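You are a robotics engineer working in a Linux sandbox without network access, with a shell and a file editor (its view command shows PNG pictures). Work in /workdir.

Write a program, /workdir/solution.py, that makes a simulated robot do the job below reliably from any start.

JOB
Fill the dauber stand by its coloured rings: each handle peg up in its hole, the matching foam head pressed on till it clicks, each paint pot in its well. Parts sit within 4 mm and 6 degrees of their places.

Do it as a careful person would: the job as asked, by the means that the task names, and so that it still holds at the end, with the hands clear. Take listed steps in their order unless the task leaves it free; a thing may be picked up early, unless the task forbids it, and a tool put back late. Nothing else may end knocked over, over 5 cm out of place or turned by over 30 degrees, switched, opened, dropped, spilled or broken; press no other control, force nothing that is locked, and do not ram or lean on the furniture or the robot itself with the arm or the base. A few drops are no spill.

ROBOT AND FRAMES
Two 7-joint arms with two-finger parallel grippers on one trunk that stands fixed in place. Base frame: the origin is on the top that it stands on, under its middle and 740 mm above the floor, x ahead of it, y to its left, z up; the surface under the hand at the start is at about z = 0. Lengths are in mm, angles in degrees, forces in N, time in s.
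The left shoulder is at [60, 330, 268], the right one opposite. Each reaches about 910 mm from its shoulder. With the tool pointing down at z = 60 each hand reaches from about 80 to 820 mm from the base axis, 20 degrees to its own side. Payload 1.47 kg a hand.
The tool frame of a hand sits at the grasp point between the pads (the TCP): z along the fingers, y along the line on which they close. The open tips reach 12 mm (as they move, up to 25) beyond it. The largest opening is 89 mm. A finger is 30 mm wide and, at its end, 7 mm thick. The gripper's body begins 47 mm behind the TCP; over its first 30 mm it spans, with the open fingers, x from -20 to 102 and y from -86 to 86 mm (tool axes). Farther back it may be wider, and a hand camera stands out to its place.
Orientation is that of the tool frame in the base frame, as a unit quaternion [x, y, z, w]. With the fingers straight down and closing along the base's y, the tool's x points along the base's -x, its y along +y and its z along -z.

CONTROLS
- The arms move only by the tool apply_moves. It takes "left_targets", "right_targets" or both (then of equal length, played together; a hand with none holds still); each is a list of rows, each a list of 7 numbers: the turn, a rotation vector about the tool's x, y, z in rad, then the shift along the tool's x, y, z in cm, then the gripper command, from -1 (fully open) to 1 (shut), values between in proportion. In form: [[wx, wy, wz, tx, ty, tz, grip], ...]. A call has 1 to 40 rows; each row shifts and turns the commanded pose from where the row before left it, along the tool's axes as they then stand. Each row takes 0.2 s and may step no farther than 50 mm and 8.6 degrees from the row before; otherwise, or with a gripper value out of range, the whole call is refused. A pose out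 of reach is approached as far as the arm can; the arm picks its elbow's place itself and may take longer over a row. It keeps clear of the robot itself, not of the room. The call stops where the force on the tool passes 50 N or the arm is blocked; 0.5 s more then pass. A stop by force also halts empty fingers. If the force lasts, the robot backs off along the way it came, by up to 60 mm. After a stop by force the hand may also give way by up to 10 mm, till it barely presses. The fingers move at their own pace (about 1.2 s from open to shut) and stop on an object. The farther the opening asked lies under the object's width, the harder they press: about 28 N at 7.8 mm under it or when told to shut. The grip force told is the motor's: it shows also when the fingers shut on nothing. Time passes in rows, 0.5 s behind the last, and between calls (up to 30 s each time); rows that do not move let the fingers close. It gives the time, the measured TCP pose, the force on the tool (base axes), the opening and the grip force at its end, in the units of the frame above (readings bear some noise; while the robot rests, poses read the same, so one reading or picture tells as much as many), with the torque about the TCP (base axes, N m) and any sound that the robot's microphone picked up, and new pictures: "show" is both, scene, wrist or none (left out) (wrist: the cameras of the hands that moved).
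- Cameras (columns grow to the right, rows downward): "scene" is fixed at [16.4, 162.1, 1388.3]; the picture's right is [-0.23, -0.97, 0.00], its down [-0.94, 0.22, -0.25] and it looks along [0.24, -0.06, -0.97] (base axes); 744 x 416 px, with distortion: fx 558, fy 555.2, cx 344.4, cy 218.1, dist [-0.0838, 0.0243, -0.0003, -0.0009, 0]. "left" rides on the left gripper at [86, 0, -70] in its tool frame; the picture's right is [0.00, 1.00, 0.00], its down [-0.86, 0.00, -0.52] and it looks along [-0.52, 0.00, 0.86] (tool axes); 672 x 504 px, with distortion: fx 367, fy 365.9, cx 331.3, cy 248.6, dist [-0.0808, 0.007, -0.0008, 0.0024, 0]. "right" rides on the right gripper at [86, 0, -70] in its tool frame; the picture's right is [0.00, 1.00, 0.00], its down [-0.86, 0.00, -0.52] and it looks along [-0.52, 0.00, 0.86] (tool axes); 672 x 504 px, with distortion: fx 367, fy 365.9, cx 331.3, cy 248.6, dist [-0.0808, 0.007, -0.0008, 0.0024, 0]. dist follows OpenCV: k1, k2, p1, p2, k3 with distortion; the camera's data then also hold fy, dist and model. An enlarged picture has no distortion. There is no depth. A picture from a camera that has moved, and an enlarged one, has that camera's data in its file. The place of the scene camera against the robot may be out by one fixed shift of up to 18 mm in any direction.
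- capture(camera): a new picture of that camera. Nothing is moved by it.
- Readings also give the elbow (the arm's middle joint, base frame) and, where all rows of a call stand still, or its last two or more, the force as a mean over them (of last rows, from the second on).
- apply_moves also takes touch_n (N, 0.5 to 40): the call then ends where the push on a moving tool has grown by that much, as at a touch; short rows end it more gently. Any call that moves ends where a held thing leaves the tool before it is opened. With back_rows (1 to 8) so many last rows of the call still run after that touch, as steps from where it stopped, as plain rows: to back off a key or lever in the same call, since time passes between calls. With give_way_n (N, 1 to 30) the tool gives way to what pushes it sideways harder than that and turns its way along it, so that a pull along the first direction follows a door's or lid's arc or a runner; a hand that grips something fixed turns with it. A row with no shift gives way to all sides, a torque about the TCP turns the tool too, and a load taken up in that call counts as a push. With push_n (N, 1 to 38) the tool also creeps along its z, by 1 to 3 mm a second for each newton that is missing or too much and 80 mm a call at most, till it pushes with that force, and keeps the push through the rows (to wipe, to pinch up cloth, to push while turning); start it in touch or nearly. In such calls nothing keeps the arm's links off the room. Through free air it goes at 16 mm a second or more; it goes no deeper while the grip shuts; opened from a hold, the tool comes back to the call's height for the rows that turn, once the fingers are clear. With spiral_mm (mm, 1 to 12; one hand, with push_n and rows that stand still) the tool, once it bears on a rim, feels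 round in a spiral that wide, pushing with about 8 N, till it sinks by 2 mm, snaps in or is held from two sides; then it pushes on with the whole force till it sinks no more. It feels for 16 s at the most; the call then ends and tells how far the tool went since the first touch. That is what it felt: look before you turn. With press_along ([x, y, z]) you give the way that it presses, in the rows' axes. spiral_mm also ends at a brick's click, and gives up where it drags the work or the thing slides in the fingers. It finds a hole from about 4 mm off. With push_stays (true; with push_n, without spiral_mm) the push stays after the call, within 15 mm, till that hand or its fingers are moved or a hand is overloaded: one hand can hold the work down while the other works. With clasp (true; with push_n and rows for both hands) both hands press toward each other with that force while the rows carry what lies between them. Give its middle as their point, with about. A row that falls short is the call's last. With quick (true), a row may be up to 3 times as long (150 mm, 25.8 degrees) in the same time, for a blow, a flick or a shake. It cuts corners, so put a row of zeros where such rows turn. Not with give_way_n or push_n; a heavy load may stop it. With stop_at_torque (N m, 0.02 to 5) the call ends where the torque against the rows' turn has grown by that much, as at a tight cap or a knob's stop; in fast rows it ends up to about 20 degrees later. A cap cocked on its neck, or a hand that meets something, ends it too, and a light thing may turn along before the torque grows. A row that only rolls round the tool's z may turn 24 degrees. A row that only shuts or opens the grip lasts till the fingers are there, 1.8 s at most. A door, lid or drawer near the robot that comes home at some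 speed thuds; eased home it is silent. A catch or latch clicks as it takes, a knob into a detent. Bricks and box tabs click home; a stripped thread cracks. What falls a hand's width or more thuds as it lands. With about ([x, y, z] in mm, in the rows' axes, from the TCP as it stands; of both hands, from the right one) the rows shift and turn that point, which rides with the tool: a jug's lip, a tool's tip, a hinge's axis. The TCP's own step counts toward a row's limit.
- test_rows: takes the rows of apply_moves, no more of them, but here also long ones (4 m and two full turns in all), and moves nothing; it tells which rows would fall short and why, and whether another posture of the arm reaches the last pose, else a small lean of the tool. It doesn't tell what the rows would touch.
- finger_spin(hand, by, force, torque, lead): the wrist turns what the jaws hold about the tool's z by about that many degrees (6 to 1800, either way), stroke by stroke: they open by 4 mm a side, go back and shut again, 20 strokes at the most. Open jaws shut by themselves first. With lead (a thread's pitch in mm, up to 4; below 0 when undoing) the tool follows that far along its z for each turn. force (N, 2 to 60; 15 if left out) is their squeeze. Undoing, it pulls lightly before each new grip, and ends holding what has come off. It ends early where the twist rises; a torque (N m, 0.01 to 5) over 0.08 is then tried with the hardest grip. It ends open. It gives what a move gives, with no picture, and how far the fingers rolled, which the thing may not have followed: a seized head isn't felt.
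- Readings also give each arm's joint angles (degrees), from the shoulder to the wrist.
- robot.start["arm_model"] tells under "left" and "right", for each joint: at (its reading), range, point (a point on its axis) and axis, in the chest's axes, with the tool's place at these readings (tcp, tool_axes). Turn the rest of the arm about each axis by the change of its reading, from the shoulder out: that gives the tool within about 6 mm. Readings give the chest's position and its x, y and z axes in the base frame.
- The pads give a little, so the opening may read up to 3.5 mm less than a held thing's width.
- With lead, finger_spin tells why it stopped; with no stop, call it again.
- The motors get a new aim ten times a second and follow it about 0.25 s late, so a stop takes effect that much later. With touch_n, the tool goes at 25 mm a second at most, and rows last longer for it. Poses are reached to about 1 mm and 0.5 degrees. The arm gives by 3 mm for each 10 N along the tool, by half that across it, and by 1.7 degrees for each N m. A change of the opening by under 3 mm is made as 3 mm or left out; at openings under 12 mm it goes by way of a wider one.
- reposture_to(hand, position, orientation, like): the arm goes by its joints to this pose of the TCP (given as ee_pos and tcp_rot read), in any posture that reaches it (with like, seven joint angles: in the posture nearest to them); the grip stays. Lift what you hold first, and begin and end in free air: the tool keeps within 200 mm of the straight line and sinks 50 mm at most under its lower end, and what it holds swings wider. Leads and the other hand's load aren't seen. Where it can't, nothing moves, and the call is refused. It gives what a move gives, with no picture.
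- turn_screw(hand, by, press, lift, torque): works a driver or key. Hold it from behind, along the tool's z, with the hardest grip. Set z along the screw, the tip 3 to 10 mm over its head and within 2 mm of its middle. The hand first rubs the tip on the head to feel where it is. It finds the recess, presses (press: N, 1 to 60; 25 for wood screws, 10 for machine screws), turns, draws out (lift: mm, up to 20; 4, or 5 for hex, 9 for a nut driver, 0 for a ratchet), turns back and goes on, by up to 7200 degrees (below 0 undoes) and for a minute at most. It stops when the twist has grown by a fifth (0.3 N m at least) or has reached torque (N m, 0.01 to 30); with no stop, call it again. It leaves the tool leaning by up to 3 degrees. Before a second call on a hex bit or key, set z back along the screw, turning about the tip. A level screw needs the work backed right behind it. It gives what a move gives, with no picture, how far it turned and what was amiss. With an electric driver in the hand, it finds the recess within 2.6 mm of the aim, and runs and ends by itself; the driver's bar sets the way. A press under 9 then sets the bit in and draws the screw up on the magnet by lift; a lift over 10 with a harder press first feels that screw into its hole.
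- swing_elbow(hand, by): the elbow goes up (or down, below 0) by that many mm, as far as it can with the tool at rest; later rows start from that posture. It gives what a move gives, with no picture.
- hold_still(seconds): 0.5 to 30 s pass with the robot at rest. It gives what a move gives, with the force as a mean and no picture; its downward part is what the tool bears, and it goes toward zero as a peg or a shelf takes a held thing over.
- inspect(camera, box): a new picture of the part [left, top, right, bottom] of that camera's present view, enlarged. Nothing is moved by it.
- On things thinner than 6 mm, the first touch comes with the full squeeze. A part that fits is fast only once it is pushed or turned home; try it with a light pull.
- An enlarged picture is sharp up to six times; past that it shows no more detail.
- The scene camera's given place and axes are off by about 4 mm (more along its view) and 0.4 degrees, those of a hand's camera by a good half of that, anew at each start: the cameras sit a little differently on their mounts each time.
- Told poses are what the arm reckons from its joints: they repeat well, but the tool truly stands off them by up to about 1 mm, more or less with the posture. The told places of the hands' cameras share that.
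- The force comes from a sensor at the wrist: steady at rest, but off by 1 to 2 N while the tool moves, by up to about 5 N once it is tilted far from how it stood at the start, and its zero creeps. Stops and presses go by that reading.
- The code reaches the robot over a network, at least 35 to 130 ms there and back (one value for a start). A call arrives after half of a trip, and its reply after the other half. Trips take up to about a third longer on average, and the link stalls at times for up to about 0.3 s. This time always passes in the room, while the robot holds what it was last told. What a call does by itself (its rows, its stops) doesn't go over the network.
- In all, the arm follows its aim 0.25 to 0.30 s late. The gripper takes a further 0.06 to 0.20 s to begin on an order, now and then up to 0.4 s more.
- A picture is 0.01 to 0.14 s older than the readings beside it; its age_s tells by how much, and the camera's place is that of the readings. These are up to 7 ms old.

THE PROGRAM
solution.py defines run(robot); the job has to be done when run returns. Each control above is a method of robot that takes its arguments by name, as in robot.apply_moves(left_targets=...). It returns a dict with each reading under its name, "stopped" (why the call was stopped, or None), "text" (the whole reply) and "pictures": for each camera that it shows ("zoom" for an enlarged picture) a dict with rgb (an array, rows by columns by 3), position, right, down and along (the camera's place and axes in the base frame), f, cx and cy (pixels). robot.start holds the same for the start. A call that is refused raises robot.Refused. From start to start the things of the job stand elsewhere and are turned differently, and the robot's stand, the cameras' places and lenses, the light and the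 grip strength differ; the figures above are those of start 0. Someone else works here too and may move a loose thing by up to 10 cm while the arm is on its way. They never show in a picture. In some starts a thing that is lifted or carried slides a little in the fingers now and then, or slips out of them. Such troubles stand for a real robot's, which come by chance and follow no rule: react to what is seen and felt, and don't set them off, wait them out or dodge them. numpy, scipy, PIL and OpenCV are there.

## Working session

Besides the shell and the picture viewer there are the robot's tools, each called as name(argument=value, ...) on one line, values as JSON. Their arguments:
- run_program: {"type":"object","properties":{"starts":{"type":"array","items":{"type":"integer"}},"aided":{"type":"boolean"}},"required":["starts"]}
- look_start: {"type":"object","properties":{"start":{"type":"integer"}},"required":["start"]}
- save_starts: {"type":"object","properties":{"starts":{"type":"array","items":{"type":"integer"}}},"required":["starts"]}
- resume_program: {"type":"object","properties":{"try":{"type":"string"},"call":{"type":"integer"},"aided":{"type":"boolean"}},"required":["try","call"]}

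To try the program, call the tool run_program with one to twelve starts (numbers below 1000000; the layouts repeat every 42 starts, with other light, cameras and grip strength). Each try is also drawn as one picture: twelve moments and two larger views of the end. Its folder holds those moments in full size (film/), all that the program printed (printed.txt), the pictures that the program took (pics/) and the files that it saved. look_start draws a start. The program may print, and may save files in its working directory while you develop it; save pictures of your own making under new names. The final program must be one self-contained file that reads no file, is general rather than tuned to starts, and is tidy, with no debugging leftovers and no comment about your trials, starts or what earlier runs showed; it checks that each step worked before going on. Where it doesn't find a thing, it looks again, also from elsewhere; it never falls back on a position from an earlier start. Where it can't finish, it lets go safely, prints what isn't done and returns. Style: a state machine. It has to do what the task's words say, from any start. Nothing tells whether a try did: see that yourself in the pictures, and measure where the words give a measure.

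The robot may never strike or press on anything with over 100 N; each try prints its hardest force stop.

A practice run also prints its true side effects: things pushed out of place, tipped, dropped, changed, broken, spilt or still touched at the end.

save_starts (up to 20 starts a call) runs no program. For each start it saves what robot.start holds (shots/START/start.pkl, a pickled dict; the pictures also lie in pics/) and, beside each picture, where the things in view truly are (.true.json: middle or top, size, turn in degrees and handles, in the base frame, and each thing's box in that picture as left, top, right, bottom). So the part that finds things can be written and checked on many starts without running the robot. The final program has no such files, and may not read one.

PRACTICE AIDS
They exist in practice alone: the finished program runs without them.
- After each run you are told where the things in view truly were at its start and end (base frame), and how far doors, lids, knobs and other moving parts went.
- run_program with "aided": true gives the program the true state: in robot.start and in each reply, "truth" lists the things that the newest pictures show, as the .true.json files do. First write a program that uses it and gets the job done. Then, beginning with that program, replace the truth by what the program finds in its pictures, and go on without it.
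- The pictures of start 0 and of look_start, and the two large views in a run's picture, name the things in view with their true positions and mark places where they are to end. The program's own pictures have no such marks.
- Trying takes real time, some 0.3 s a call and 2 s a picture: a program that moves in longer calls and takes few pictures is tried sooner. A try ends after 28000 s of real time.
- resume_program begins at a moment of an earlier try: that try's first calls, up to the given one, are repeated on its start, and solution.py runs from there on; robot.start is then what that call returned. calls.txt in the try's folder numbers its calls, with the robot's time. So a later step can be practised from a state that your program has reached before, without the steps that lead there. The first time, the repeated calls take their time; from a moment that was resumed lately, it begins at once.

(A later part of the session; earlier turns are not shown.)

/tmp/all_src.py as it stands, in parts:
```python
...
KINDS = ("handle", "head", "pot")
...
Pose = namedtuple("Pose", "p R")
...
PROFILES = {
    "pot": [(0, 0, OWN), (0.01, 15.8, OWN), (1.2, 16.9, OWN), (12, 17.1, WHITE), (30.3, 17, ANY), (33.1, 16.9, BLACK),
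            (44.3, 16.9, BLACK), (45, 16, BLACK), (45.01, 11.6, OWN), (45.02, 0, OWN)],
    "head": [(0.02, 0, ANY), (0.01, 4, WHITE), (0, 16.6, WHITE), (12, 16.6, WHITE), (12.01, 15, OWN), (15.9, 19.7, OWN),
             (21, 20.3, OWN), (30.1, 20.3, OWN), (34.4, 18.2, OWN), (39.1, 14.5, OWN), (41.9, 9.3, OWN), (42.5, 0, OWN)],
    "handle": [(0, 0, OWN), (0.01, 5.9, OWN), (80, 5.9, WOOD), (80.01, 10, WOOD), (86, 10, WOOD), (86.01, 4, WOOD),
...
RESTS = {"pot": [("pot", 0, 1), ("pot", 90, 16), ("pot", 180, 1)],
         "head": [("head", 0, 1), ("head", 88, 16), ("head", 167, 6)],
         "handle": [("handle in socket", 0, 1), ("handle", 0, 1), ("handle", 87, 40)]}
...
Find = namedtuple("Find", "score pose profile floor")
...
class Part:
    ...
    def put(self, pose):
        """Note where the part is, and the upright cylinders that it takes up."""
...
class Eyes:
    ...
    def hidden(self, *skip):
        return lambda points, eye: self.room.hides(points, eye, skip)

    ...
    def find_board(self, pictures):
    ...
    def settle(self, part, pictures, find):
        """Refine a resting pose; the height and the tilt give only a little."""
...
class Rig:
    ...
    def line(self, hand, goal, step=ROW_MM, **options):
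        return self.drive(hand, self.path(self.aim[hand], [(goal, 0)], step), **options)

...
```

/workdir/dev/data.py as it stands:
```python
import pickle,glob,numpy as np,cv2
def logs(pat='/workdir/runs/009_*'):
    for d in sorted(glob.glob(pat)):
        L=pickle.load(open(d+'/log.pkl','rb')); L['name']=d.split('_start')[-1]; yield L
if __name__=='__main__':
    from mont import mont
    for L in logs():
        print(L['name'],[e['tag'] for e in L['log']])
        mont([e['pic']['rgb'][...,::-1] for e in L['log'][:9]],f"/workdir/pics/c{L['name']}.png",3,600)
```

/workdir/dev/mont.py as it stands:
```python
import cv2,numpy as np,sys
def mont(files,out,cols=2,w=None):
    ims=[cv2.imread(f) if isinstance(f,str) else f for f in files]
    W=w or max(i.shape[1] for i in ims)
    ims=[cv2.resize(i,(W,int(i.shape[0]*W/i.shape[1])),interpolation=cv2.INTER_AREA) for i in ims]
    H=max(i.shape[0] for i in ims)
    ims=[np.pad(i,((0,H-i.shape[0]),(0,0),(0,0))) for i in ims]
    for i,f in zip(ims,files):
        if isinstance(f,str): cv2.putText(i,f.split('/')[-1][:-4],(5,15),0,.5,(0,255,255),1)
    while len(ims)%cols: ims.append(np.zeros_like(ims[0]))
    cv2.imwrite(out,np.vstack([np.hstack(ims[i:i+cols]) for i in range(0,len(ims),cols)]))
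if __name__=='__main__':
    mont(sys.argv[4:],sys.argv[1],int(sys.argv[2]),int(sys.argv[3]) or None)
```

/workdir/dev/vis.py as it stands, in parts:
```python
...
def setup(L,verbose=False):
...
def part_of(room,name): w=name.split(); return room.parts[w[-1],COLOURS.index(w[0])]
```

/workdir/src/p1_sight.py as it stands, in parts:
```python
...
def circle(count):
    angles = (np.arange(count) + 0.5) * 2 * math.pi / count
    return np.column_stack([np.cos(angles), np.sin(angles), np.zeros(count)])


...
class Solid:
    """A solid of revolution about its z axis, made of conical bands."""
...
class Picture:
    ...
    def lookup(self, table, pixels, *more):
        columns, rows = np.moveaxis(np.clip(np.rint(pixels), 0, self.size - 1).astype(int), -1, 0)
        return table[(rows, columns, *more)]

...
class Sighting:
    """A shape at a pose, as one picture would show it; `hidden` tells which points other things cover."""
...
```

View /workdir/start0/pics/000_scene.png

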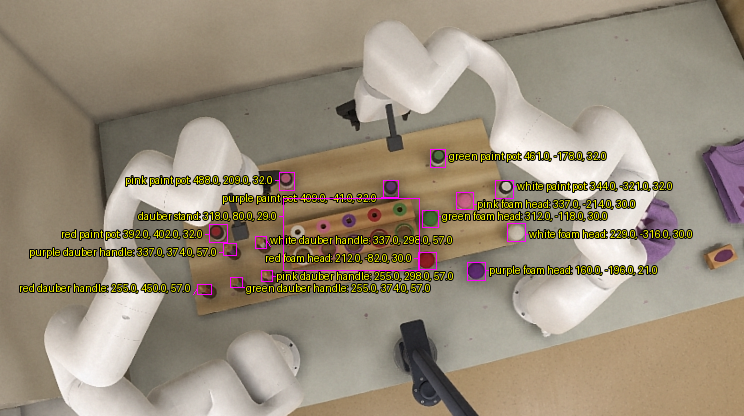

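View /workdir/pics/a.png

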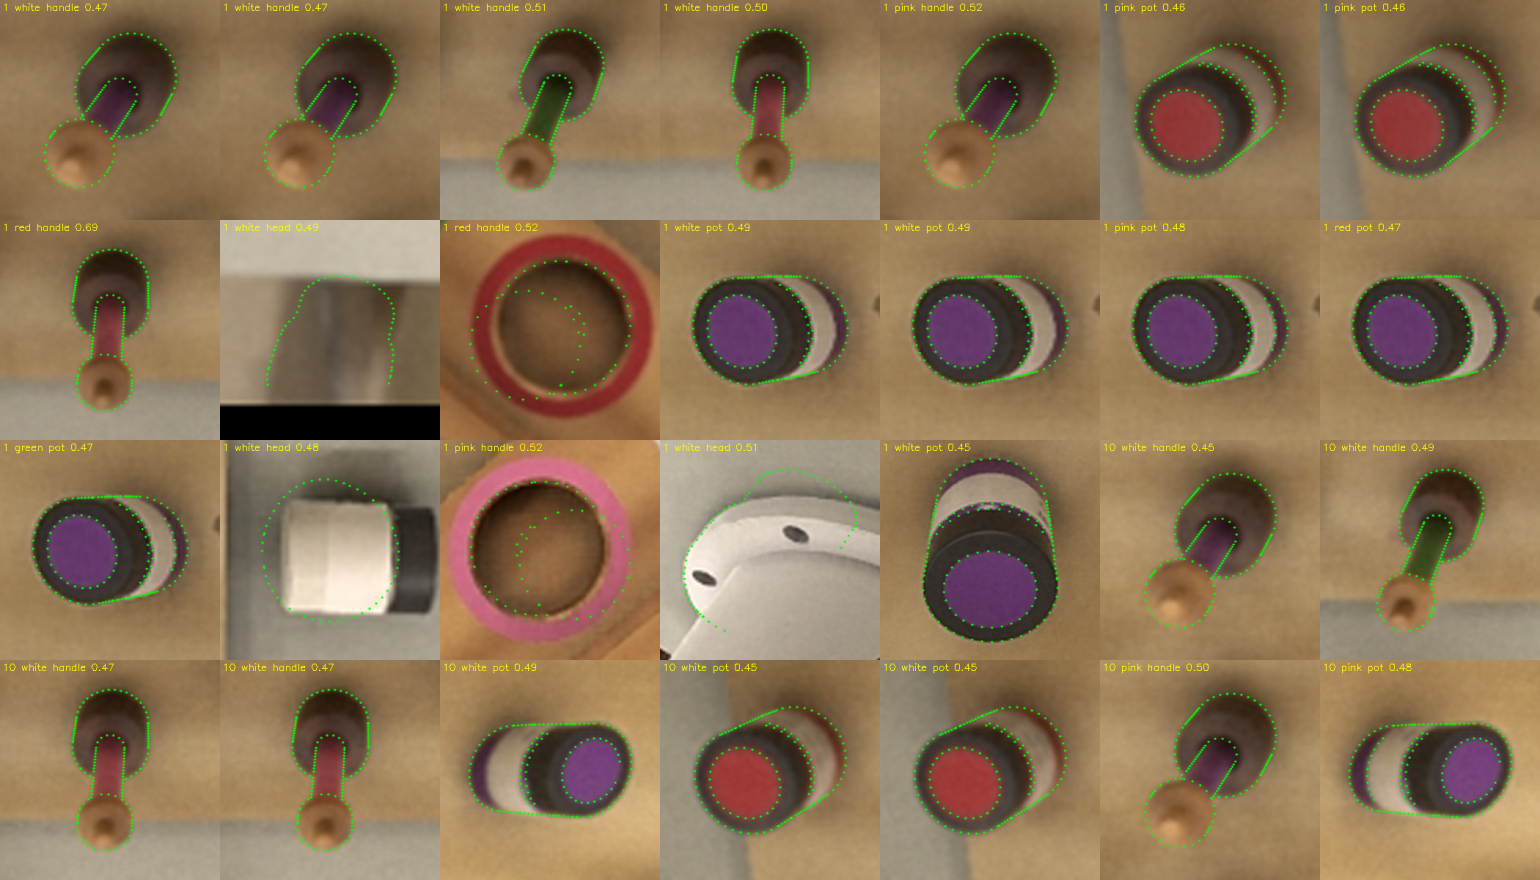

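View /workdir/pics/b.png

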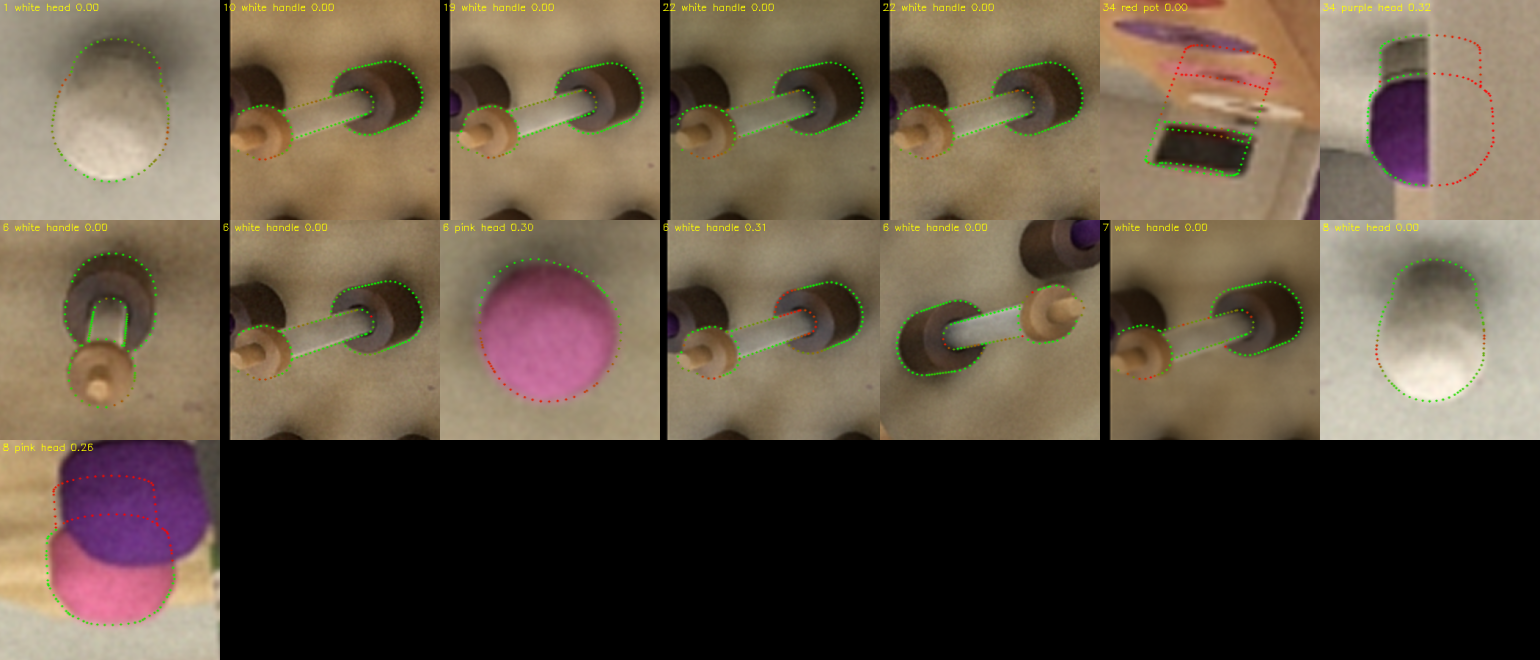

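```bash
cd /workdir/dev; cat > v10.py <<'E'
from vis import *
import matplotlib; matplotlib.use('Agg'); import matplotlib.pyplot as plt
fig,ax=plt.subplots(1,3,figsize=(16,6)); cs=['grey','hotpink','purple','red','green']
for L in logs():
    eyes,Ps=setup(L); room=eyes.room
    b0=room.board; eyes.find_board([P for P in Ps if P.tag=='survey']); print(L['name'],room.board.xy-b0.xy,room.board.yaw-b0.yaw); room.board=b0
    for n,T in L['truth'].items():
        if n.split()[-1] in KINDS:
            part=part_of(room,n); part.put(Pose(np.array(T['centre'],float)-part.solid.middle,np.eye(3)))
    for P in Ps:
        for n,T in L['truth'].items():
            if n.split()[-1] not in KINDS or T['tilt']: continue
            part=part_of(room,n); prof=RESTS[part.kind][0][0]; sh=Solid(PROFILES[prof],3)
            s=Sighting(P,part.shapes[prof],part.pose,eyes.hidden(part))
            if s.share<.7: continue
            f=eyes.settle(part,[P],Find(0,part.pose,prof,9))
            if f.score<.35: continue
            s=Sighting(P,sh,f.pose,eyes.hidden(part)); px=s.patches[s.materials==3]
            if len(px)<2: continue
            c=np.median(P.lookup(P.chroma,px),0)
            ax[KINDS.index(part.kind)].plot(.49*c[0]-.87*c[1],.87*c[0]+.49*c[1],'.',color=cs[part.colour])
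for a,k in zip(ax,KINDS): a.set_title(k); a.grid(); a.set_xlabel('wood'); a.set_ylabel('paint'); a.set_aspect('equal')
plt.tight_layout(); plt.savefig('/workdir/pics/a.png',dpi=80)
E
time python v10.py
```

```text
Traceback (most recent call last):
  File "/workdir/dev/v10.py", line 2, in <module>
    import matplotlib; matplotlib.use('Agg'); import matplotlib.pyplot as plt
    ^^^^^^^^^^^^^^^^^
ModuleNotFoundError: No module named 'matplotlib'

real	0m1.216s
user	0m1.056s
sys	0m0.169s
```

```bash
cd /workdir/dev; python - <<'E'
s=open('v10.py').read()
s=s.replace("import matplotlib; matplotlib.use('Agg'); import matplotlib.pyplot as plt\nfig,ax=plt.subplots(1,3,figsize=(16,6)); cs=['grey','hotpink','purple','red','green']",
"""ims=[np.full((520,420,3),255,np.uint8) for _ in range(3)]; cs=[(128,128,128),(220,120,255),(150,0,110),(0,0,220),(0,150,0)]
def px_(w,p): return int(220+w*200),int(370-p*200)
for im in ims:
    for v in np.arange(-1,2,.25): cv2.line(im,px_(v,-2),px_(v,2),(0,0,0) if v==0 else (220,220,220)); cv2.line(im,px_(-2,v),px_(2,v),(0,0,0) if v==0 else (220,220,220))""")
s=s.replace("ax[KINDS.index(part.kind)].plot(.49*c[0]-.87*c[1],.87*c[0]+.49*c[1],'.',color=cs[part.colour])","cv2.circle(ims[KINDS.index(part.kind)],px_(.49*c[0]-.87*c[1],.87*c[0]+.49*c[1]),2,cs[part.colour],-1)")
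s=s[:s.index("for a,k in zip")]+"cv2.imwrite('/workdir/pics/a.png',np.hstack(ims))\n"
open('v10.py','w').write(s)
E
time python v10.py
```

```text
1 [-0.04  0.01] -0.05835635697234596
10 [-0.22  0.05] -0.10156255537748533
19 [-0.64  0.03] -0.0020861964973515057
22 [-0.36 -0.06] -0.005847333025046031
34 [-0.17  0.04] -0.12236598796183021
6 [-0.44 -0.06] 0.07058013623445615
7 [-0.05  0.06] -0.011983270854972854
8 [-0.15 -0.01] -0.09145817198828184
real	0m49.250s
user	0m47.950s
sys	0m0.927s
```

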